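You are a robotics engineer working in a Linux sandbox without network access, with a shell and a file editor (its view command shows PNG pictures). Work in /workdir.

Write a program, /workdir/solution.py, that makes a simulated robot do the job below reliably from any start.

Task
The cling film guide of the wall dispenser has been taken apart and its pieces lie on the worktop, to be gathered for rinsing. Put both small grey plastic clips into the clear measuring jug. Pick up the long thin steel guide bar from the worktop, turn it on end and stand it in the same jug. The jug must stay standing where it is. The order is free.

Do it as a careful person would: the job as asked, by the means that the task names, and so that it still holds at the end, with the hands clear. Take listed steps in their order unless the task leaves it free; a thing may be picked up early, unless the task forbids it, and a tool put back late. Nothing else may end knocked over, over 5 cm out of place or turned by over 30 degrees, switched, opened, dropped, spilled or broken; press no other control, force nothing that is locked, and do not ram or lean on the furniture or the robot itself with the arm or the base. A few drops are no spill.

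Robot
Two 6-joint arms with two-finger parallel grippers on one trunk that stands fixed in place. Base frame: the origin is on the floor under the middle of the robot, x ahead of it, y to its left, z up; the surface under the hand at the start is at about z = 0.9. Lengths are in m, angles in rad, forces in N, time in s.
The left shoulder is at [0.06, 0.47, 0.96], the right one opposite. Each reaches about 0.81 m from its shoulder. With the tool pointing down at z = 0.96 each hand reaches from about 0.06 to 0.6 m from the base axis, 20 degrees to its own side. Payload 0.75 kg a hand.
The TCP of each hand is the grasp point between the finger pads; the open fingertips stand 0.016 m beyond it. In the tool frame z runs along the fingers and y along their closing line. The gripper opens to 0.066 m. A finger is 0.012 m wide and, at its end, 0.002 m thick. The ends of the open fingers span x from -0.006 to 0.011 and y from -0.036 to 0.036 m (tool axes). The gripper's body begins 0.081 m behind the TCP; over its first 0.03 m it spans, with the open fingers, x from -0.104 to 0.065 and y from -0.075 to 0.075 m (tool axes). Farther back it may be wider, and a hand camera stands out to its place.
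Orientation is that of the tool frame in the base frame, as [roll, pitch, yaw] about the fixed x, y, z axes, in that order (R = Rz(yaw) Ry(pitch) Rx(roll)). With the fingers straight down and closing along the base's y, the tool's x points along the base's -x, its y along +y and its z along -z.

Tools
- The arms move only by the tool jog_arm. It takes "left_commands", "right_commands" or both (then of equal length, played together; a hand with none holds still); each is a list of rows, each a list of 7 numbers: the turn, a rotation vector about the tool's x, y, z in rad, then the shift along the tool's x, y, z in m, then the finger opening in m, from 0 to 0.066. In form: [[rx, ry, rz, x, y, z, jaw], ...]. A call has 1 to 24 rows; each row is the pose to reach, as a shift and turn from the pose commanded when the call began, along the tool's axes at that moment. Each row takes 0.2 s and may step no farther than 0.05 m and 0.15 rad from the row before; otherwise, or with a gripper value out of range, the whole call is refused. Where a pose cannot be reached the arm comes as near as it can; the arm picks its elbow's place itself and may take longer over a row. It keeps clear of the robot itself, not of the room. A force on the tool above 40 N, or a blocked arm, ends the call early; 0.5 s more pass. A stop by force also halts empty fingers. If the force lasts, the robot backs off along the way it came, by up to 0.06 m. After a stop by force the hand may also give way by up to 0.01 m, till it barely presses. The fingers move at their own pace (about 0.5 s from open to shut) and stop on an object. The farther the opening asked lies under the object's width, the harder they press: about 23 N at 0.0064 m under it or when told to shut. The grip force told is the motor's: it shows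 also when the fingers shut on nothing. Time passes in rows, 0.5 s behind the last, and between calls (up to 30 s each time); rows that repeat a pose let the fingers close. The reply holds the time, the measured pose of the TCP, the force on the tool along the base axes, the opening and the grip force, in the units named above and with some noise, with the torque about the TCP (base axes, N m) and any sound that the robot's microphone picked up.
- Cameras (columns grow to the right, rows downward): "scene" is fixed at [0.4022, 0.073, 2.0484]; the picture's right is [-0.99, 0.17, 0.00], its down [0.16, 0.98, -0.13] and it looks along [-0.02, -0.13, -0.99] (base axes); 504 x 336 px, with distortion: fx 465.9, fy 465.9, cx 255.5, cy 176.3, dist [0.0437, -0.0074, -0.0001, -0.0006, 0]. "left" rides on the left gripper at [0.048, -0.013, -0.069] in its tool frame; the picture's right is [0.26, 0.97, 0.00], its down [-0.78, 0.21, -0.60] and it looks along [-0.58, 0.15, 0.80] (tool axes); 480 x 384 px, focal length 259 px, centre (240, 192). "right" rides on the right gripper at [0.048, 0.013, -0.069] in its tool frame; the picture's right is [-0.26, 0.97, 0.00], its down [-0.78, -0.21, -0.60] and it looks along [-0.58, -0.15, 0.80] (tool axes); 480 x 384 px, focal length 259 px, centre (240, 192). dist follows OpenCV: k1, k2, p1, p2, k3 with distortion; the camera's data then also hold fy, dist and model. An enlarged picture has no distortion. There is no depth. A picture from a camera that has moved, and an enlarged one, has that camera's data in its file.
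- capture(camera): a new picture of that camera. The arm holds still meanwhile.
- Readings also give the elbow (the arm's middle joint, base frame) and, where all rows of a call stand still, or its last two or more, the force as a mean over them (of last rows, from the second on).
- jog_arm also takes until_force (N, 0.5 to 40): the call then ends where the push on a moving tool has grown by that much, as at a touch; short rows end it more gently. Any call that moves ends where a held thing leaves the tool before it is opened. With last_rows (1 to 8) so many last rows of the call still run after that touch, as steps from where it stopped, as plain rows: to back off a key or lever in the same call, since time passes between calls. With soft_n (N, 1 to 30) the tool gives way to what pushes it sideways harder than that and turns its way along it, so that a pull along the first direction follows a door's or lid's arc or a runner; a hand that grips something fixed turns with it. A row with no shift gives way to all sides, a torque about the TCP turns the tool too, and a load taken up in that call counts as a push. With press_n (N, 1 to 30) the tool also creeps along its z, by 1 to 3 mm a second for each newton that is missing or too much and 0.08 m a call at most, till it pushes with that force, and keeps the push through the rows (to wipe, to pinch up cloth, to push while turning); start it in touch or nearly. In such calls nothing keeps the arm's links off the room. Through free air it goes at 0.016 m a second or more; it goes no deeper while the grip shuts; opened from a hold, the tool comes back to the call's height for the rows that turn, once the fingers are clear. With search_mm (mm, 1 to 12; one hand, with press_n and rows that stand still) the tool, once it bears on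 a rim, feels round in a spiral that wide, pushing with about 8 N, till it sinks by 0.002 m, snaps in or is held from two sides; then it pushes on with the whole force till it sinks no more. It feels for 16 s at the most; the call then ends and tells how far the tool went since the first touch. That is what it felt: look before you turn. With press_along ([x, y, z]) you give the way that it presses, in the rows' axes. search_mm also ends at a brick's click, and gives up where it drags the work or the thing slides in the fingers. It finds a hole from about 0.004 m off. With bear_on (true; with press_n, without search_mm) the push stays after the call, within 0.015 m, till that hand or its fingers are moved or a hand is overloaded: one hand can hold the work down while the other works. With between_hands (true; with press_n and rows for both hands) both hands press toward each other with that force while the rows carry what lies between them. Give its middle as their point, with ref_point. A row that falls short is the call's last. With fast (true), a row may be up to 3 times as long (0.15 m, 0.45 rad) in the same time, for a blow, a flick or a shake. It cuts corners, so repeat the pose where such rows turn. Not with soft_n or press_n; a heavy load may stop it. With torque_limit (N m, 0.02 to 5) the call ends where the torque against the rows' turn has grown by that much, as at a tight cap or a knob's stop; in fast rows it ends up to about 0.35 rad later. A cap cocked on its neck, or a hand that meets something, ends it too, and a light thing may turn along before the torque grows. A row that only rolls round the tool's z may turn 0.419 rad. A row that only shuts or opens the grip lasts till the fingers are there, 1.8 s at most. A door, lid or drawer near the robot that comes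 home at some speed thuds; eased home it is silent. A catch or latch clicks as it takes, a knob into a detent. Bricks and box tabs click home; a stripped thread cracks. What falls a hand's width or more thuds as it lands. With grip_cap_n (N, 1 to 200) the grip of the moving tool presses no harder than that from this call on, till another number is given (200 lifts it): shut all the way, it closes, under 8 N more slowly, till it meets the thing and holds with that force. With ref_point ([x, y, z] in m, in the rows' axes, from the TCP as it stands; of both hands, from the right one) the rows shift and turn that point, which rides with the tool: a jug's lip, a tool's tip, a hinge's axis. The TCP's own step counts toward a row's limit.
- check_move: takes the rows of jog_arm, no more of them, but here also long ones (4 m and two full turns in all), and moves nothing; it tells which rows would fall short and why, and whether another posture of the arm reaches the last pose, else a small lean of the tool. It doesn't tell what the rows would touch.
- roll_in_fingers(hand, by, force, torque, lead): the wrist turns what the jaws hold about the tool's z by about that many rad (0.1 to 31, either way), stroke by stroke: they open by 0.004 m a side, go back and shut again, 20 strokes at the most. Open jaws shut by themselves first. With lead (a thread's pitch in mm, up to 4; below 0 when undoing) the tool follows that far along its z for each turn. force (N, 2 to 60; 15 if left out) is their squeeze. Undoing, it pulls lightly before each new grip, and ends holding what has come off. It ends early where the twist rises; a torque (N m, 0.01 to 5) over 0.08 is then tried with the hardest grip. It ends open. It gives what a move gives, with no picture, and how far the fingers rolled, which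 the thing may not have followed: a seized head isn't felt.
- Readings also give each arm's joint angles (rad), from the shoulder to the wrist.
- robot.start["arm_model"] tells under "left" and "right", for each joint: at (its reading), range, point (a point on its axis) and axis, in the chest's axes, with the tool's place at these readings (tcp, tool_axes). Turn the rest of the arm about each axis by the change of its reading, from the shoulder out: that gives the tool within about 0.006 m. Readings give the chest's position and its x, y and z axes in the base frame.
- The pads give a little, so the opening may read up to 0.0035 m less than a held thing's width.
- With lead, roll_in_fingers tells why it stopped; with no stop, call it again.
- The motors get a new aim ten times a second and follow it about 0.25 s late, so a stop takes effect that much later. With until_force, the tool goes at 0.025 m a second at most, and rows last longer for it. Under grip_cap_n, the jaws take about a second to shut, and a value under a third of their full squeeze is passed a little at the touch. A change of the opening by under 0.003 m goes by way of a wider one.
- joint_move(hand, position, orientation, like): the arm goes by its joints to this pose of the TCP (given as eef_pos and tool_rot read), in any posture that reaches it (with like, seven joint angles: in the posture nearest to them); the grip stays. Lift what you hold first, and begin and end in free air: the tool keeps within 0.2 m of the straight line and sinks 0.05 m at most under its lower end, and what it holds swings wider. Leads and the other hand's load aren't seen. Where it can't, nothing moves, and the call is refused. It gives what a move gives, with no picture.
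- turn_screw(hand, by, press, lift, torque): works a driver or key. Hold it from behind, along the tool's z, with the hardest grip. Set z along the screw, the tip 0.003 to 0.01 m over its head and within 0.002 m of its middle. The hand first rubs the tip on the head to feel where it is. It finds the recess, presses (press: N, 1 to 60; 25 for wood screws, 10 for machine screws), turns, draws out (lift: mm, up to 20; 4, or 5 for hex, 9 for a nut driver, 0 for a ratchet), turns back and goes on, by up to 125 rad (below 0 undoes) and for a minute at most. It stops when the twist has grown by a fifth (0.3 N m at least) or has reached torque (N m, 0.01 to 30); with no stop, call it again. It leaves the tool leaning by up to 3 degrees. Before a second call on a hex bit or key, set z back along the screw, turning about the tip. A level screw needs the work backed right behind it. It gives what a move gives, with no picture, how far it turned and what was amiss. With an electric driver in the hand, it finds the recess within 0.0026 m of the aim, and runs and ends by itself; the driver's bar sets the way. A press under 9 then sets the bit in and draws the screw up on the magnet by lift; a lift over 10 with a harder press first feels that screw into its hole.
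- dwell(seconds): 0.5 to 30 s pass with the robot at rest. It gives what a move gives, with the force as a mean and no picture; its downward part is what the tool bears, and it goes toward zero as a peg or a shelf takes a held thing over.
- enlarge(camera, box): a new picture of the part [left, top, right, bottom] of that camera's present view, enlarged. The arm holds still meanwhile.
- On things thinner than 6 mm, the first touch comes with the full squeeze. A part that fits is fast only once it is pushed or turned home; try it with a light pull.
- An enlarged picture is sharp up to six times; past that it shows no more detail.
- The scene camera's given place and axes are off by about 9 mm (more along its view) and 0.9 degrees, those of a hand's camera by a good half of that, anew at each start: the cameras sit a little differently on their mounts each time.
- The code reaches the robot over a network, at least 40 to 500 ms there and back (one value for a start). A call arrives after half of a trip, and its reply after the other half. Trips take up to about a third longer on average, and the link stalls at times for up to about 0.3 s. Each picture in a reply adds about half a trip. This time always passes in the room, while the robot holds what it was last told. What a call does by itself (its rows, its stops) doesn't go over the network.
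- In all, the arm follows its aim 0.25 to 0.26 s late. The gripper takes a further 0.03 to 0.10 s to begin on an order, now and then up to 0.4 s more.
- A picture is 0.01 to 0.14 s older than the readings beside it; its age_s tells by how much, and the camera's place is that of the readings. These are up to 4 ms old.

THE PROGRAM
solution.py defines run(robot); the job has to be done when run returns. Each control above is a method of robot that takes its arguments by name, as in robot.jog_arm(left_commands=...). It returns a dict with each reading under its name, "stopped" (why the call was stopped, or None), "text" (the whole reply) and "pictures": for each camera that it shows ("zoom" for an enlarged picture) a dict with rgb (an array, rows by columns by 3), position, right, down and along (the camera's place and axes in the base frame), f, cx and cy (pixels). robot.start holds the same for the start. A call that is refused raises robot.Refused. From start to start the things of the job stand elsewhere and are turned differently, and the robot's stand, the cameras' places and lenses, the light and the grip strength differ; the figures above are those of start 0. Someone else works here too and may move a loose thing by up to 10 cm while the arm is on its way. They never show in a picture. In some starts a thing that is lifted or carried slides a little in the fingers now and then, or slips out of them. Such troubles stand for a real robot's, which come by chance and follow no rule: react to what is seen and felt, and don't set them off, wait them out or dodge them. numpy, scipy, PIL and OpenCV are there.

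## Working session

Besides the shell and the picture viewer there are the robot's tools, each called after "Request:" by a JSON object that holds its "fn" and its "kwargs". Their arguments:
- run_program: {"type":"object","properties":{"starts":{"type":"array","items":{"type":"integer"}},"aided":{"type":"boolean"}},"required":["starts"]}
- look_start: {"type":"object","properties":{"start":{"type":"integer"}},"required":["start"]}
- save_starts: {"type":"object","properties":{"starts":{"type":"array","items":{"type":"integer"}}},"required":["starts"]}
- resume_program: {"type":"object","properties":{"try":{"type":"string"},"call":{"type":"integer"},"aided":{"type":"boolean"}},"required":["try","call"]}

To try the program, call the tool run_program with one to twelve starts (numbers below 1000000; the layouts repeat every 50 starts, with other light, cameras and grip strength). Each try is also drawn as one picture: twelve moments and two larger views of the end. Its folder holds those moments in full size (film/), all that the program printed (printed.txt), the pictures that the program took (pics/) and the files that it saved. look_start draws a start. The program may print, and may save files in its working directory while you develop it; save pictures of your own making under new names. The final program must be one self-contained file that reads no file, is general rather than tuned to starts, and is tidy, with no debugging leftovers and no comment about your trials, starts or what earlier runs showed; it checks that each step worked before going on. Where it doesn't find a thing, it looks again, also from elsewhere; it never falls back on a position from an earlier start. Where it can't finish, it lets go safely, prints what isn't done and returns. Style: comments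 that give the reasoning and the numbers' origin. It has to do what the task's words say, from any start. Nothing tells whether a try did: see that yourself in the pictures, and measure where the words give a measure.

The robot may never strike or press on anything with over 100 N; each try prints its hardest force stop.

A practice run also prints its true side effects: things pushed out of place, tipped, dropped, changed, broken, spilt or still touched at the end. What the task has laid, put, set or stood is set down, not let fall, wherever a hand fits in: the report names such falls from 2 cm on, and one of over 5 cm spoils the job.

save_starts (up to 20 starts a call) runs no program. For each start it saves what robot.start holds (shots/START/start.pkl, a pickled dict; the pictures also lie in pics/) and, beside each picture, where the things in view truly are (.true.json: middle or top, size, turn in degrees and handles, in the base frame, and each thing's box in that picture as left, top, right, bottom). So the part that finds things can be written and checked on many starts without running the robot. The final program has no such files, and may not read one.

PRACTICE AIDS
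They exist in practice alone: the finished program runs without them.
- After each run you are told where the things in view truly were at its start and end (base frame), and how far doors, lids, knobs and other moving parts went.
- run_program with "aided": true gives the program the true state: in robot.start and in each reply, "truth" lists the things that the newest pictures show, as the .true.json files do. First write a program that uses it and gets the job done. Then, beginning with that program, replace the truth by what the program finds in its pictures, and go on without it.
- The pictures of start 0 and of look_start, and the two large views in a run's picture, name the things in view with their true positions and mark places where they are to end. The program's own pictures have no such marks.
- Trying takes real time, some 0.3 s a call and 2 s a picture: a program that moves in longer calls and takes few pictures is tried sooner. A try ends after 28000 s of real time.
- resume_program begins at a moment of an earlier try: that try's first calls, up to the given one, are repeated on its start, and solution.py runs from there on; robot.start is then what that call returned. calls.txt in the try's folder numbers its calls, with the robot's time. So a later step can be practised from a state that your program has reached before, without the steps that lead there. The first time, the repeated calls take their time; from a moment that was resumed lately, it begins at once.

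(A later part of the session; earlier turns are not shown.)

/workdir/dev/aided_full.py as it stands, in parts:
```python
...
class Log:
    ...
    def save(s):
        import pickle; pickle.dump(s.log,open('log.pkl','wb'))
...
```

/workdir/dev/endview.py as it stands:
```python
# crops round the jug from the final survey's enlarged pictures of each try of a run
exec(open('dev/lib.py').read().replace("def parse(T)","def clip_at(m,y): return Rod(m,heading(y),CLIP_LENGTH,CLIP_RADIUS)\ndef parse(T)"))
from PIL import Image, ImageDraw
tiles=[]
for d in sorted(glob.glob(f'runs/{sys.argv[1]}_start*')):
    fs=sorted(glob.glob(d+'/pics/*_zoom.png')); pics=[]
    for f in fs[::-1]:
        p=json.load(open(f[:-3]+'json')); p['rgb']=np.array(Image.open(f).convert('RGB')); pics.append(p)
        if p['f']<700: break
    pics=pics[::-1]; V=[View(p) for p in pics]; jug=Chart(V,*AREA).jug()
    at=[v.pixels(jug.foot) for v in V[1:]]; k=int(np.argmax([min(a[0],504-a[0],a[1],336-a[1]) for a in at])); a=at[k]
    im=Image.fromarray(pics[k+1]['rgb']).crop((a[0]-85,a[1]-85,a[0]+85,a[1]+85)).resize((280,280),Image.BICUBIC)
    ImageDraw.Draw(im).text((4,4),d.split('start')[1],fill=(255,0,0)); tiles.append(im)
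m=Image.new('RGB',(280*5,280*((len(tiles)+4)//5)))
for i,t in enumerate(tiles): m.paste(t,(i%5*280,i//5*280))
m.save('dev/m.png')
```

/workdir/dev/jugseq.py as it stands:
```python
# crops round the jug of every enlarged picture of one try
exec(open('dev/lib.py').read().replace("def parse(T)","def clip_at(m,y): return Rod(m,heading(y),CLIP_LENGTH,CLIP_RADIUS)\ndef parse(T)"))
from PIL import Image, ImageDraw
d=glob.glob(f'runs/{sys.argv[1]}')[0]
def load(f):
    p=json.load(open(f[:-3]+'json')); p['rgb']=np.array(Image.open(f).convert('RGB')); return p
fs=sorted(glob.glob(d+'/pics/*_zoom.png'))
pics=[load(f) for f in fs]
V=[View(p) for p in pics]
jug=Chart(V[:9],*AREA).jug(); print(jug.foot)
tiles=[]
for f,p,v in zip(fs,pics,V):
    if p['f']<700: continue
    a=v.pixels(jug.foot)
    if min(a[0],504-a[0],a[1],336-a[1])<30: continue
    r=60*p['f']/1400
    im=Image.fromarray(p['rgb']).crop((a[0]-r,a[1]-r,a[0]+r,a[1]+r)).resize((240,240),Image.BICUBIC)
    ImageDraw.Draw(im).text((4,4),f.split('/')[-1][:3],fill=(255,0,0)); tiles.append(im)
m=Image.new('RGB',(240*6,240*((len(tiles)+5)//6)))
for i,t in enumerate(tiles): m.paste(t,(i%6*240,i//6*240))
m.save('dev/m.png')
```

View /workdir/dev/m.png

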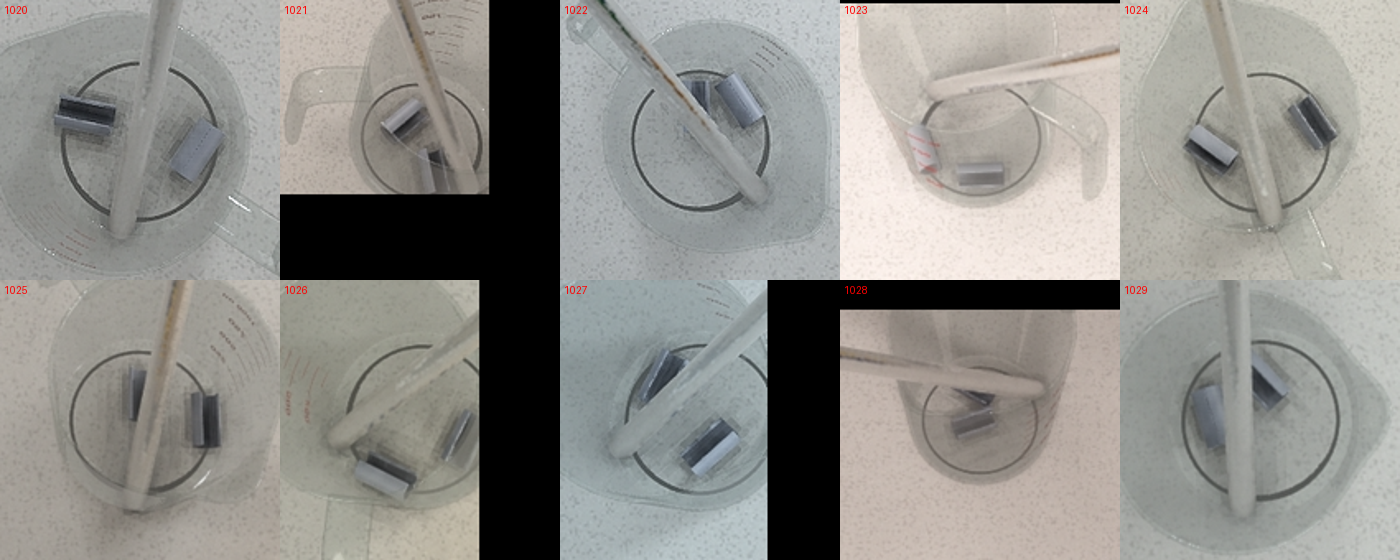

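Request:
{"fn": "run_program", "kwargs": {"starts": [1030,1031,1032,1033,1034,1035,1036,1037,1038,1039]}}

```text
start 1030: the program ran to its end; ended at 234 s after 185 calls; force stops 0; side effects: none; picture: runs/031_start1030/film.png
truly, at the start (base frame, m): film clip middle [0.267, 0.02, 0.907], turned -133.0 degrees; measuring jug middle [0.593, 0.038, 0.972], turned -96.0 degrees; film clip middle [0.292, -0.045, 0.907], turned -160.0 degrees; guide bar middle [0.373, -0.032, 0.907], turned 76.0 degrees; lid middle [0.59, 0.5, 0.959], turned -84.0 degrees; food box middle [0.59, 0.5, 0.93], turned -84.0 degrees; bread roll middle [0.59, 0.32, 0.923]; tomato middle [0.63, -0.51, 0.931], turned -90.0 degrees; side plate middle [0.62, -0.52, 0.91], turned -70.0 degrees; cherry tomato middle [0.594, -0.291, 0.922], turned -10.0 degrees; cherry tomato middle [0.61, -0.318, 0.922], turned -90.0 degrees; cereal bowl middle [0.61, -0.3, 0.934], turned -90.0 degrees; cherry tomato middle [0.626, -0.291, 0.922], turned -50.0 degrees
truly, at the end (base frame, m): film clip middle [0.569, 0.051, 0.91], turned -102.0 degrees; measuring jug middle [0.592, 0.039, 0.972], turned -96.0 degrees; film clip middle [0.622, 0.071, 0.911], turned 68.0 degrees; guide bar middle [0.54, 0.073, 1.059], turned 162.0 degrees; lid middle [0.59, 0.5, 0.959], turned -84.0 degrees; food box middle [0.59, 0.5, 0.93], turned -84.0 degrees; tomato middle [0.63, -0.51, 0.931], turned -90.0 degrees; bread roll middle [0.59, 0.32, 0.923]; side plate middle [0.62, -0.52, 0.91], turned -70.0 degrees; cherry tomato middle [0.594, -0.291, 0.922], turned -10.0 degrees; cherry tomato middle [0.61, -0.318, 0.922], turned -90.0 degrees; cereal bowl middle [0.61, -0.3, 0.934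], turned -90.0 degrees; cherry tomato middle [0.626, -0.291, 0.922], turned -50.0 degrees
truly, parts that move: film clip's sprung half turns from -6 (shut) to 28 (open) degrees: -6 at the start, -6 to -6 on the way, -6 at the end; film clip's sprung half turns from -6 (shut) to 28 (open) degrees: -6 at the start, -6 to -6 on the way, -6 at the end; film clip's sprung half turns from -6 (shut) to 28 (open) degrees: -6.1 at the start, -6.1 to -6.1 on the way, -6.1 at the end; film clip's sprung half turns from -6 (shut) to 28 (open) degrees: -6.1 at the start, -6.1 to -6.1 on the way, -6.1 at the end; film clip's sprung half turns from -6 (shut) to 28 (open) degrees: -6.1 at the start, -6.1 to -6.1 on the way, -6.1 at the end; film clip's sprung half turns from -6 (shut) to 28 (open) degrees: -6.1 at the start, -6.1 to -6.1 on the way, -6.1 at the end; film clip's sprung half turns from -6 (shut) to 28 (open) degrees: -6.1 at the start, -6.1 to -6.1 on the way, -6.1 at the end; film clip's sprung half turns from -6 (shut) to 28 (open) degrees: -6.1 at the start, -6.1 to -6.1 on the way, -6.1 at the end
setback: the hand and the scene camera disagree about a clip's place
done: both clips and the bar are in the jug

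start 1031: the program ran to its end; ended at 200 s after 179 calls; force stops 0; side effects: none; picture: runs/031_start1031/film.png
truly, at the start (base frame, m): film clip middle [0.276, 0.017, 0.907], turned -99.0 degrees; measuring jug middle [0.581, 0.057, 0.972], turned 73.0 degrees; film clip middle [0.338, -0.041, 0.907], turned -52.0 degrees; guide bar middle [0.404, -0.01, 0.907], turned -97.0 degrees; lid middle [0.59, 0.5, 0.959], turned -84.0 degrees; food box middle [0.59, 0.5, 0.93], turned -84.0 degrees; bread roll middle [0.59, 0.32, 0.923]; tomato middle [0.63, -0.51, 0.931], turned -90.0 degrees; side plate middle [0.62, -0.52, 0.91], turned -70.0 degrees; cherry tomato middle [0.594, -0.291, 0.922], turned -10.0 degrees; cherry tomato middle [0.61, -0.318, 0.922], turned -90.0 degrees; cereal bowl middle [0.61, -0.3, 0.934], turned -90.0 degrees; top left kitchen unit drawer middle [0.521, 0.495, 0.777], slid to 0.0 (shut 0.0, open 0.575); cherry tomato middle [0.626, -0.291, 0.922], turned -50.0 degrees
truly, at the end (base frame, m): measuring jug middle [0.582, 0.056, 0.972], turned 73.0 degrees; guide bar middle [0.551, 0.092, 1.058], turned -62.0 degrees; lid middle [0.59, 0.5, 0.959], turned -84.0 degrees; food box middle [0.59, 0.5, 0.93], turned -84.0 degrees; bread roll middle [0.59, 0.32, 0.923]; tomato middle [0.63, -0.51, 0.931], turned -90.0 degrees; side plate middle [0.62, -0.52, 0.91], turned -70.0 degrees; cherry tomato middle [0.594, -0.291, 0.922], turned -10.0 degrees; cherry tomato middle [0.61, -0.318, 0.922], turned -90.0 degrees; cereal bowl middle [0.61, -0.3, 0.934], turned -90.0 degrees; top left kitchen unit drawer middle [0.521, 0.495, 0.777], slid to 0.0 (shut 0.0, open 0.575)
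truly, parts that move: top left kitchen unit drawer slides from 0 (shut) to 575 (open) mm: 0 at the start, 0 to 0 on the way, 0 at the end; film clip's sprung half turns from -6 (shut) to 28 (open) degrees: -6 at the start, -6 to -6 on the way, -6 at the end; film clip's sprung half turns from -6 (shut) to 28 (open) degrees: -6 at the start, -6 to -6 on the way, -6 at the end; top right kitchen unit drawer slides from 0 (shut) to 575 (open) mm: 0 at the start, 0 to 0 on the way, 0 at the end; second right kitchen unit drawer slides from 0 (shut) to 575 (open) mm: 0 at the start, 0 to 0 on the way, 0 at the end; film clip's sprung half turns from -6 (shut) to 28 (open) degrees: -6.1 at the start, -6.1 to -6.1 on the way, -6.1 at the end; film clip's sprung half turns from -6 (shut) to 28 (open) degrees: -6.1 at the start, -6.1 to -6.1 on the way, -6.1 at the end; film clip's sprung half turns from -6 (shut) to 28 (open) degrees: -6 at the start, -6.1 to -6 on the way, -6.1 at the end
setback: the left hand does not find the thing where it lay
done: both clips and the bar are in the jug

start 1032: the program ran to its end; ended at 185 s after 147 calls; force stops 0; side effects: none; picture: runs/031_start1032/film.png
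truly, at the start (base frame, m): film clip middle [0.265, 0.088, 0.907], turned -101.0 degrees; measuring jug middle [0.498, 0.088, 0.972], turned -74.0 degrees; film clip middle [0.346, -0.267, 0.907], turned -155.0 degrees; guide bar middle [0.365, -0.024, 0.907], turned 96.0 degrees; film clip's sprung half middle [0.342, -0.259, 0.908], turned to -6.0 degrees (shut -6.0, open 28.0); lid middle [0.59, 0.45, 0.959], turned -84.0 degrees; food box middle [0.59, 0.45, 0.93], turned -84.0 degrees; cherry tomato middle [0.594, -0.341, 0.922], turned -10.0 degrees; cherry tomato middle [0.61, -0.368, 0.922], turned -90.0 degrees; cereal bowl middle [0.61, -0.35, 0.934], turned -90.0 degrees; tomato middle [0.63, -0.56, 0.931], turned -90.0 degrees; side plate middle [0.62, -0.57, 0.91], turned -70.0 degrees; cherry tomato middle [0.626, -0.341, 0.922], turned -50.0 degrees; bread roll middle [0.59, 0.27, 0.923]; top left kitchen unit drawer middle [0.521, 0.445, 0.777], slid to 0.0 (shut 0.0, open 0.575)
truly, at the end (base frame, m): film clip middle [0.471, 0.103, 0.91], turned -128.0 degrees; measuring jug middle [0.498, 0.088, 0.972], turned -74.0 degrees; guide bar middle [0.48, 0.048, 1.059], turned 71.0 degrees; lid middle [0.59, 0.45, 0.959], turned -84.0 degrees; food box middle [0.59, 0.45, 0.93], turned -84.0 degrees; cherry tomato middle [0.594, -0.341, 0.922], turned -10.0 degrees; cherry tomato middle [0.61, -0.368, 0.922], turned -90.0 degrees; cereal bowl middle [0.61, -0.35, 0.934], turned -90.0 degrees; tomato middle [0.63, -0.56, 0.931], turned -90.0 degrees; side plate middle [0.62, -0.57, 0.91], turned -70.0 degrees; bread roll middle [0.59, 0.27, 0.923]; cherry tomato middle [0.626, -0.341, 0.922], turned -50.0 degrees; top left kitchen unit drawer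 middle [0.521, 0.445, 0.777], slid to 0.0 (shut 0.0, open 0.575)
truly, parts that move: film clip's sprung half turns from -6 (shut) to 28 (open) degrees: -6 at the start, -6 to -6 on the way, -6 at the end; top left kitchen unit drawer slides from 0 (shut) to 575 (open) mm: 0 at the start, 0 to 0 on the way, 0 at the end; film clip's sprung half turns from -6 (shut) to 28 (open) degrees: -6 at the start, -6 to -6 on the way, -6 at the end; film clip's sprung half turns from -6 (shut) to 28 (open) degrees: -6 at the start, -6 to -6 on the way, -6 at the end; top right kitchen unit drawer slides from 0 (shut) to 575 (open) mm: 0 at the start, 0 to 0 on the way, 0 at the end; second right kitchen unit drawer slides from 0 (shut) to 575 (open) mm: 0 at the start, 0 to 0 on the way, 0 at the end; film clip's sprung half turns from -6 (shut) to 28 (open) degrees: -6.1 at the start, -6.1 to -6.1 on the way, -6.1 at the end; film clip's sprung half turns from -6 (shut) to 28 (open) degrees: -6.1 at the start, -6.1 to -6.1 on the way, -6.1 at the end
done: both clips and the bar are in the jug

start 1033: the program ran to its end; ended at 222 s after 184 calls; force stops 0; side effects: none; picture: runs/031_start1033/film.png
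truly, at the start (base frame, m): film clip middle [0.291, 0.015, 0.907], turned -70.0 degrees; measuring jug middle [0.517, 0.039, 0.972], turned -124.0 degrees; film clip middle [0.265, -0.158, 0.907], turned -70.0 degrees; guide bar middle [0.384, -0.065, 0.907], turned -92.0 degrees; lid middle [0.59, 0.45, 0.959], turned -84.0 degrees; food box middle [0.59, 0.45, 0.93], turned -84.0 degrees; cherry tomato middle [0.594, -0.341, 0.922], turned -10.0 degrees; film clip's sprung half middle [0.256, -0.161, 0.908], turned to -6.0 degrees (shut -6.0, open 28.0); cereal bowl middle [0.61, -0.35, 0.934], turned -90.0 degrees; cherry tomato middle [0.61, -0.368, 0.922], turned -90.0 degrees; tomato middle [0.63, -0.56, 0.931], turned -90.0 degrees; side plate middle [0.62, -0.57, 0.91], turned -70.0 degrees; cherry tomato middle [0.626, -0.341, 0.922], turned -50.0 degrees; bread roll middle [0.59, 0.27, 0.923]; top left kitchen unit drawer middle [0.521, 0.445, 0.777], slid to 0.0 (shut 0.0, open 0.575)
truly, at the end (base frame, m): film clip middle [0.554, 0.063, 0.912], turned 88.0 degrees; measuring jug middle [0.517, 0.039, 0.972], turned -124.0 degrees; guide bar middle [0.511, -0.004, 1.058], turned -104.0 degrees; lid middle [0.59, 0.45, 0.959], turned -84.0 degrees; food box middle [0.59, 0.45, 0.93], turned -84.0 degrees; cherry tomato middle [0.594, -0.341, 0.922], turned -10.0 degrees; cherry tomato middle [0.61, -0.368, 0.922], turned -90.0 degrees; cereal bowl middle [0.61, -0.35, 0.934], turned -90.0 degrees; tomato middle [0.63, -0.56, 0.931], turned -90.0 degrees; bread roll middle [0.59, 0.27, 0.923]; side plate middle [0.62, -0.57, 0.91], turned -70.0 degrees; cherry tomato middle [0.626, -0.341, 0.922], turned -50.0 degrees; top left kitchen unit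 drawer middle [0.521, 0.445, 0.777], slid to 0.0 (shut 0.0, open 0.575)
truly, parts that move: film clip's sprung half turns from -6 (shut) to 28 (open) degrees: -6 at the start, -6 to -6 on the way, -6 at the end; top left kitchen unit drawer slides from 0 (shut) to 575 (open) mm: 0 at the start, 0 to 0 on the way, 0 at the end; film clip's sprung half turns from -6 (shut) to 28 (open) degrees: -6 at the start, -6 to -6 on the way, -6 at the end; film clip's sprung half turns from -6 (shut) to 28 (open) degrees: -6 at the start, -6 to -6 on the way, -6 at the end; top right kitchen unit drawer slides from 0 (shut) to 575 (open) mm: 0 at the start, 0 to 0 on the way, 0 at the end; film clip's sprung half turns from -6 (shut) to 28 (open) degrees: -6.1 at the start, -6.1 to -6.1 on the way, -6.1 at the end; film clip's sprung half turns from -6 (shut) to 28 (open) degrees: -6.1 at the start, -6.1 to -6.1 on the way, -6.1 at the end; film clip's sprung half turns from -6 (shut) to 28 (open) degrees: -6.1 at the start, -6.1 to -6.1 on the way, -6.1 at the end
done: both clips and the bar are in the jug

start 1034: the program ran to its end; ended at 188 s after 149 calls; force stops 0; side effects: none; picture: runs/031_start1034/film.png
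truly, at the start (base frame, m): film clip middle [0.309, -0.033, 0.907], turned -165.0 degrees; measuring jug middle [0.55, -0.067, 0.972], turned -65.0 degrees; film clip middle [0.262, -0.089, 0.907], turned 70.0 degrees; guide bar middle [0.358, 0.06, 0.907], turned 91.0 degrees; lid middle [0.59, 0.45, 0.959], turned -84.0 degrees; food box middle [0.59, 0.45, 0.93], turned -84.0 degrees; cherry tomato middle [0.594, -0.341, 0.922], turned -10.0 degrees; cherry tomato middle [0.61, -0.368, 0.922], turned -90.0 degrees; cereal bowl middle [0.61, -0.35, 0.934], turned -90.0 degrees; tomato middle [0.63, -0.56, 0.931], turned -90.0 degrees; side plate middle [0.62, -0.57, 0.91], turned -70.0 degrees; bread roll middle [0.59, 0.27, 0.923]; cherry tomato middle [0.626, -0.341, 0.922], turned -50.0 degrees; top left kitchen unit drawer middle [0.521, 0.445, 0.777], slid to 0.0 (shut 0.0, open 0.575)
truly, at the end (base frame, m): measuring jug middle [0.55, -0.067, 0.972], turned -65.0 degrees; guide bar middle [0.518, -0.104, 1.059], turned 64.0 degrees; lid middle [0.59, 0.45, 0.959], turned -84.0 degrees; food box middle [0.59, 0.45, 0.93], turned -84.0 degrees; cherry tomato middle [0.594, -0.341, 0.922], turned -10.0 degrees; cherry tomato middle [0.61, -0.368, 0.922], turned -90.0 degrees; cereal bowl middle [0.61, -0.35, 0.934], turned -90.0 degrees; tomato middle [0.63, -0.56, 0.931], turned -90.0 degrees; bread roll middle [0.59, 0.27, 0.923]; side plate middle [0.62, -0.57, 0.91], turned -70.0 degrees; cherry tomato middle [0.626, -0.341, 0.922], turned -50.0 degrees; top left kitchen unit drawer middle [0.521, 0.445, 0.777], slid to 0.0 (shut 0.0, open 0.575)
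truly, parts that move: top left kitchen unit drawer slides from 0 (shut) to 575 (open) mm: 0 at the start, 0 to 0 on the way, 0 at the end; film clip's sprung half turns from -6 (shut) to 28 (open) degrees: -6 at the start, -6.1 to -6 on the way, -6 at the end; top right kitchen unit drawer slides from 0 (shut) to 575 (open) mm: 0 at the start, 0 to 0 on the way, 0 at the end; film clip's sprung half turns from -6 (shut) to 28 (open) degrees: -6 at the start, -6 to -6 on the way, -6 at the end; film clip's sprung half turns from -6 (shut) to 28 (open) degrees: -6 at the start, -6 to -6 on the way, -6 at the end; second right kitchen unit drawer slides from 0 (shut) to 575 (open) mm: 0 at the start, 0 to 0 on the way, 0 at the end; film clip's sprung half turns from -6 (shut) to 28 (open) degrees: -6.1 at the start, -6.1 to -6.1 on the way, -6.1 at the end; film clip's sprung half turns from -6 (shut) to 28 (open) degrees: -6.1 at the start, -6.1 to -6.1 on the way, -6.1 at the end
done: both clips and the bar are in the jug

start 1035: the program ran to its end; ended at 221 s after 194 calls; force stops 0; side effects: none; picture: runs/031_start1035/film.png
truly, at the start (base frame, m): film clip middle [0.414, 0.067, 0.907], turned -12.0 degrees; measuring jug middle [0.457, -0.044, 0.972], turned 83.0 degrees; guide bar middle [0.36, 0.06, 0.907], turned -90.0 degrees; lid middle [0.59, 0.55, 0.959], turned -84.0 degrees; food box middle [0.59, 0.55, 0.93], turned -84.0 degrees; bread roll middle [0.59, 0.37, 0.923]; tomato middle [0.63, -0.46, 0.931], turned -90.0 degrees; side plate middle [0.62, -0.47, 0.91], turned -70.0 degrees; cherry tomato middle [0.61, -0.268, 0.922], turned -90.0 degrees; cherry tomato middle [0.594, -0.241, 0.922], turned -10.0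 degrees; cereal bowl middle [0.61, -0.25, 0.934], turned -90.0 degrees; top left kitchen unit drawer middle [0.521, 0.545, 0.777], slid to 0.0 (shut 0.0, open 0.575)
truly, at the end (base frame, m): film clip middle [0.461, -0.061, 0.912], turned 20.0 degrees; measuring jug middle [0.457, -0.045, 0.972], turned 83.0 degrees; film clip middle [0.433, -0.08, 0.911], turned -56.0 degrees; guide bar middle [0.449, -0.003, 1.059], turned -78.0 degrees; lid middle [0.59, 0.55, 0.959], turned -84.0 degrees; food box middle [0.59, 0.55, 0.93], turned -84.0 degrees; bread roll middle [0.59, 0.37, 0.923]; tomato middle [0.63, -0.46, 0.931], turned -90.0 degrees; side plate middle [0.62, -0.47, 0.91], turned -70.0 degrees; cherry tomato middle [0.61, -0.268, 0.922], turned -90.0 degrees; cherry tomato middle [0.594, -0.241, 0.922], turned -10.0 degrees; cereal bowl middle [0.61, -0.25, 0.934], turned -90.0 degrees
truly, parts that move: top left kitchen unit drawer slides from 0 (shut) to 575 (open) mm: 0 at the start, 0 to 0 on the way, 0 at the end; film clip's sprung half turns from -6 (shut) to 28 (open) degrees: -6 at the start, -6 to -6 on the way, -6 at the end; film clip's sprung half turns from -6 (shut) to 28 (open) degrees: -6 at the start, -6 to -6 on the way, -6 at the end; top right kitchen unit drawer slides from 0 (shut) to 575 (open) mm: 0 at the start, 0 to 0 on the way, 0 at the end; second right kitchen unit drawer slides from 0 (shut) to 575 (open) mm: 0 at the start, 0 to 0 on the way, 0 at the end; film clip's sprung half turns from -6 (shut) to 28 (open) degrees: -6 at the start, -6 to -6 on the way, -6 at the end; film clip's sprung half turns from -6 (shut) to 28 (open) degrees: -6 at the start, -6.1 to -6 on the way, -6.1 at the end; film clip's sprung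 half turns from -6 (shut) to 28 (open) degrees: -6.1 at the start, -6.1 to -6.1 on the way, -6.1 at the end
setback: the right hand does not find the thing where it lay
setback: the hand and the scene camera disagree about a clip's place
done: both clips and the bar are in the jug

start 1036: the program ran to its end; ended at 222 s after 142 calls; force stops 0; side effects: none; picture: runs/031_start1036/film.png
truly, at the start (base frame, m): film clip middle [0.304, 0.122, 0.907], turned -22.0 degrees; measuring jug middle [0.591, -0.183, 0.972], turned -100.0 degrees; film clip middle [0.374, -0.131, 0.907], turned -52.0 degrees; guide bar middle [0.363, -0.029, 0.907], turned -173.0 degrees; lid middle [0.59, 0.4, 0.959], turned -84.0 degrees; food box middle [0.59, 0.4, 0.93], turned -84.0 degrees; cherry tomato middle [0.594, -0.391, 0.922], turned -10.0 degrees; cereal bowl middle [0.61, -0.4, 0.934], turned -90.0 degrees; cherry tomato middle [0.61, -0.418, 0.922], turned -90.0 degrees; cherry tomato middle [0.626, -0.391, 0.922], turned -50.0 degrees; film clip's sprung half middle [0.366, -0.137, 0.908], turned to -6.0 degrees (shut -6.0, open 28.0); tomato middle [0.63, -0.61, 0.931], turned -90.0 degrees; side plate middle [0.62, -0.62, 0.91], turned -70.0 degrees; film clip's sprung half middle [0.301, 0.113, 0.908], turned to -6.0 degrees (shut -6.0, open 28.0); sponge middle [0.62, 0.66, 0.916]; bread roll middle [0.59, 0.22, 0.923]
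truly, at the end (base frame, m): film clip middle [0.586, -0.183, 0.912], turned -25.0 degrees; measuring jug middle [0.591, -0.183, 0.972], turned -100.0 degrees; film clip middle [0.623, -0.161, 0.919], turned -128.0 degrees; guide bar middle [0.55, -0.206, 1.059], turned -135.0 degrees; lid middle [0.59, 0.4, 0.959], turned -84.0 degrees; food box middle [0.59, 0.4, 0.93], turned -84.0 degrees; cherry tomato middle [0.594, -0.391, 0.922], turned -10.0 degrees; cereal bowl middle [0.61, -0.4, 0.934], turned -90.0 degrees; cherry tomato middle [0.61, -0.418, 0.922], turned -90.0 degrees; cherry tomato middle [0.626, -0.391, 0.922], turned -50.0 degrees; tomato middle [0.63, -0.61, 0.931], turned -90.0 degrees; side plate middle [0.62, -0.62, 0.91], turned -70.0 degrees; sponge middle [0.62, 0.66, 0.916]; bread roll middle [0.59, 0.22, 0.923]
truly, parts that move: film clip's sprung half turns from -6 (shut) to 28 (open) degrees: -6 at the start, -6 to -6 on the way, -6 at the end; film clip's sprung half turns from -6 (shut) to 28 (open) degrees: -6 at the start, -6 to -6 on the way, -6 at the end; film clip's sprung half turns from -6 (shut) to 28 (open) degrees: -6.1 at the start, -6.1 to -6.1 on the way, -6.1 at the end; film clip's sprung half turns from -6 (shut) to 28 (open) degrees: -6.1 at the start, -6.1 to -6.1 on the way, -6.1 at the end; film clip's sprung half turns from -6 (shut) to 28 (open) degrees: -6.1 at the start, -6.1 to -6.1 on the way, -6.1 at the end; film clip's sprung half turns from -6 (shut) to 28 (open) degrees: -6.1 at the start, -6.1 to -6.1 on the way, -6.1 at the end; film clip's sprung half turns from -6 (shut) to 28 (open) degrees: -6.1 at the start, -6.1 to -6 on the way, -6 at the end; dispenser lid turns from 0 (shut) to 102 (open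) degrees: 101.7 at the start, 101.7 to 101.7 on the way, 101.7 at the end
done: both clips and the bar are in the jug

start 1037: the program ran to its end; ended at 310 s after 234 calls; force stops 0; side effects: none; picture: runs/031_start1037/film.png
truly, at the start (base frame, m): film clip middle [0.336, 0.038, 0.907], turned 44.0 degrees; measuring jug middle [0.464, -0.088, 0.972], turned 96.0 degrees; film clip middle [0.27, -0.122, 0.907], turned -156.0 degrees; guide bar middle [0.374, -0.06, 0.907], turned -90.0 degrees; lid middle [0.59, 0.45, 0.959], turned -84.0 degrees; food box middle [0.59, 0.45, 0.93], turned -84.0 degrees; cherry tomato middle [0.594, -0.341, 0.922], turned -10.0 degrees; cherry tomato middle [0.61, -0.368, 0.922], turned -90.0 degrees; cereal bowl middle [0.61, -0.35, 0.934], turned -90.0 degrees; tomato middle [0.63, -0.56, 0.931], turned -90.0 degrees; side plate middle [0.62, -0.57, 0.91], turned -70.0 degrees; bread roll middle [0.59, 0.27, 0.923]; cherry tomato middle [0.626, -0.341, 0.922], turned -50.0 degrees; film clip's sprung half middle [0.267, -0.113, 0.908], turned to -6.0 degrees (shut -6.0, open 28.0)
truly, at the end (base frame, m): film clip middle [0.425, -0.111, 0.912], turned -85.0 degrees; measuring jug middle [0.464, -0.091, 0.972], turned 93.0 degrees; film clip middle [0.503, -0.12, 0.913], turned 70.0 degrees; guide bar middle [0.412, -0.125, 1.058], turned -158.0 degrees; cherry tomato middle [0.594, -0.341, 0.922], turned -10.0 degrees; cherry tomato middle [0.61, -0.368, 0.922], turned -90.0 degrees; cereal bowl middle [0.61, -0.35, 0.934], turned -90.0 degrees; tomato middle [0.63, -0.56, 0.931], turned -90.0 degrees; side plate middle [0.62, -0.57, 0.91], turned -70.0 degrees; cherry tomato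 middle [0.626, -0.341, 0.922], turned -50.0 degrees; bread roll middle [0.59, 0.27, 0.923]
truly, parts that move: film clip's sprung half turns from -6 (shut) to 28 (open) degrees: -6 at the start, -6 to -6 on the way, -6 at the end; film clip's sprung half turns from -6 (shut) to 28 (open) degrees: -6 at the start, -6 to -6 on the way, -6 at the end; film clip's sprung half turns from -6 (shut) to 28 (open) degrees: -6 at the start, -6 to -6 on the way, -6 at the end; top right kitchen unit drawer slides from 0 (shut) to 575 (open) mm: 0 at the start, 0 to 0 on the way, 0 at the end; second right kitchen unit drawer slides from 0 (shut) to 575 (open) mm: 0 at the start, 0 to 0 on the way, 0 at the end; film clip's sprung half turns from -6 (shut) to 28 (open) degrees: -6.1 at the start, -6.1 to -6.1 on the way, -6.1 at the end; film clip's sprung half turns from -6 (shut) to 28 (open) degrees: -6.1 at the start, -6.1 to -6.1 on the way, -6.1 at the end; film clip's sprung half turns from -6 (shut) to 28 (open) degrees: -6.1 at the start, -6.1 to -6.1 on the way, -6.1 at the end
setback: the right hand does not find the thing where it lay
setback: the jug is no longer where it stood
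done: both clips and the bar are in the jug

start 1038: the program ran to its end; ended at 184 s after 149 calls; force stops 0; side effects: none; picture: runs/031_start1038/film.png
truly, at the start (base frame, m): film clip middle [0.404, -0.027, 0.907], turned -18.0 degrees; measuring jug middle [0.535, -0.118, 0.972], turned 59.0 degrees; film clip middle [0.286, -0.233, 0.907], turned -76.0 degrees; guide bar middle [0.36, -0.09, 0.907], turned -90.0 degrees; film clip's sprung half middle [0.277, -0.235, 0.908], turned to -6.0 degrees (shut -6.0, open 28.0); lid middle [0.59, 0.4, 0.959], turned -84.0 degrees; food box middle [0.59, 0.4, 0.93], turned -84.0 degrees; cherry tomato middle [0.594, -0.391, 0.922], turned -10.0 degrees; cereal bowl middle [0.61, -0.4, 0.934], turned -90.0 degrees; cherry tomato middle [0.61, -0.418, 0.922], turned -90.0 degrees; cherry tomato middle [0.626, -0.391, 0.922], turned -50.0 degrees; tomato middle [0.63, -0.61, 0.931], turned -90.0 degrees; side plate middle [0.62, -0.62, 0.91], turned -70.0 degrees; sponge middle [0.62, 0.66, 0.916]; top left kitchen unit drawer middle [0.521, 0.395, 0.777], slid to 0.0 (shut 0.0, open 0.575)
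truly, at the end (base frame, m): measuring jug middle [0.535, -0.119, 0.972], turned 58.0 degrees; guide bar middle [0.492, -0.186, 1.053], turned -129.0 degrees; lid middle [0.59, 0.4, 0.959], turned -84.0 degrees; food box middle [0.59, 0.4, 0.93], turned -84.0 degrees; cherry tomato middle [0.594, -0.391, 0.922], turned -10.0 degrees; cereal bowl middle [0.61, -0.4, 0.934], turned -90.0 degrees; cherry tomato middle [0.61, -0.418, 0.922], turned -90.0 degrees; cherry tomato middle [0.626, -0.391, 0.922], turned -50.0 degrees; tomato middle [0.63, -0.61, 0.931], turned -90.0 degrees; side plate middle [0.62, -0.62, 0.91], turned -70.0 degrees; sponge middle [0.62, 0.66, 0.916]; top left kitchen unit drawer middle [0.521, 0.395, 0.777], slid to 0.0 (shut 0.0, open 0.575)
truly, parts that move: film clip's sprung half turns from -6 (shut) to 28 (open) degrees: -6 at the start, -6 to -6 on the way, -6 at the end; top left kitchen unit drawer slides from 0 (shut) to 575 (open) mm: 0 at the start, 0 to 0 on the way, 0 at the end; film clip's sprung half turns from -6 (shut) to 28 (open) degrees: -6 at the start, -6 to -6 on the way, -6 at the end; film clip's sprung half turns from -6 (shut) to 28 (open) degrees: -6 at the start, -6 to -6 on the way, -6 at the end; top right kitchen unit drawer slides from 0 (shut) to 575 (open) mm: 0 at the start, 0 to 0 on the way, 0 at the end; second right kitchen unit drawer slides from 0 (shut) to 575 (open) mm: 0 at the start, 0 to 0 on the way, 0 at the end; film clip's sprung half turns from -6 (shut) to 28 (open) degrees: -6.1 at the start, -6.1 to -6.1 on the way, -6.1 at the end; film clip's sprung half turns from -6 (shut) to 28 (open) degrees: -6.1 at the start, -6.1 to -6.1 on the way, -6.1 at the end
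done: both clips and the bar are in the jug

start 1039: the program ran to its end; ended at 268 s after 245 calls; force stops 0; side effects: none; picture: runs/031_start1039/film.png
truly, at the start (base frame, m): film clip middle [0.451, 0.153, 0.907], turned 34.0 degrees; measuring jug middle [0.687, -0.15, 0.972], turned 38.0 degrees; film clip middle [0.519, -0.052, 0.907], turned -110.0 degrees; guide bar middle [0.448, -0.131, 0.907], turned 87.0 degrees; film clip's sprung half middle [0.457, 0.145, 0.908], turned to -6.0 degrees (shut -6.0, open 28.0)
truly, at the end (base frame, m): film clip middle [0.667, -0.191, 0.912], turned -9.0 degrees; measuring jug middle [0.682, -0.15, 0.972], turned 43.0 degrees; film clip middle [0.662, -0.161, 0.91], turned -101.0 degrees; guide bar middle [0.624, -0.204, 1.053], turned 48.0 degrees
truly, parts that move: film clip's sprung half turns from -6 (shut) to 28 (open) degrees: -6 at the start, -6 to -6 on the way, -6 at the end; film clip's sprung half turns from -6 (shut) to 28 (open) degrees: -6 at the start, -6 to -6 on the way, -6 at the end; film clip's sprung half turns from -6 (shut) to 28 (open) degrees: -6 at the start, -6 to -6 on the way, -6 at the end; top right kitchen unit drawer slides from 0 (shut) to 575 (open) mm: 0 at the start, 0 to 0 on the way, 0 at the end; second right kitchen unit drawer slides from 0 (shut) to 575 (open) mm: 0 at the start, 0 to 0 on the way, 0 at the end; film clip's sprung half turns from -6 (shut) to 28 (open) degrees: -6.1 at the start, -6.1 to -6.1 on the way, -6.1 at the end; film clip's sprung half turns from -6 (shut) to 28 (open) degrees: -6.1 at the start, -6.1 to -6.1 on the way, -6.1 at the end; film clip's sprung half turns from -6 (shut) to 28 (open)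 degrees: -6.1 at the start, -6.1 to -6.1 on the way, -6.1 at the end
setback: the left hand does not find the thing where it lay
done: both clips and the bar are in the jug
```

```bash
cd /workdir; python dev/endview.py 031; cp dev/m.png dev/m0.png; python dev/jugseq.py 031_start1037; python - <<'EOF'
from PIL import Image
im=Image.open('/workdir/dev/m.png'); print(im.size); im.resize((im.width*2//3,im.height*2//3)).save('/workdir/dev/m1.png')
EOF
```

```text
[ 0.47041475 -0.1099136   0.9       ]
(1440, 960)
```

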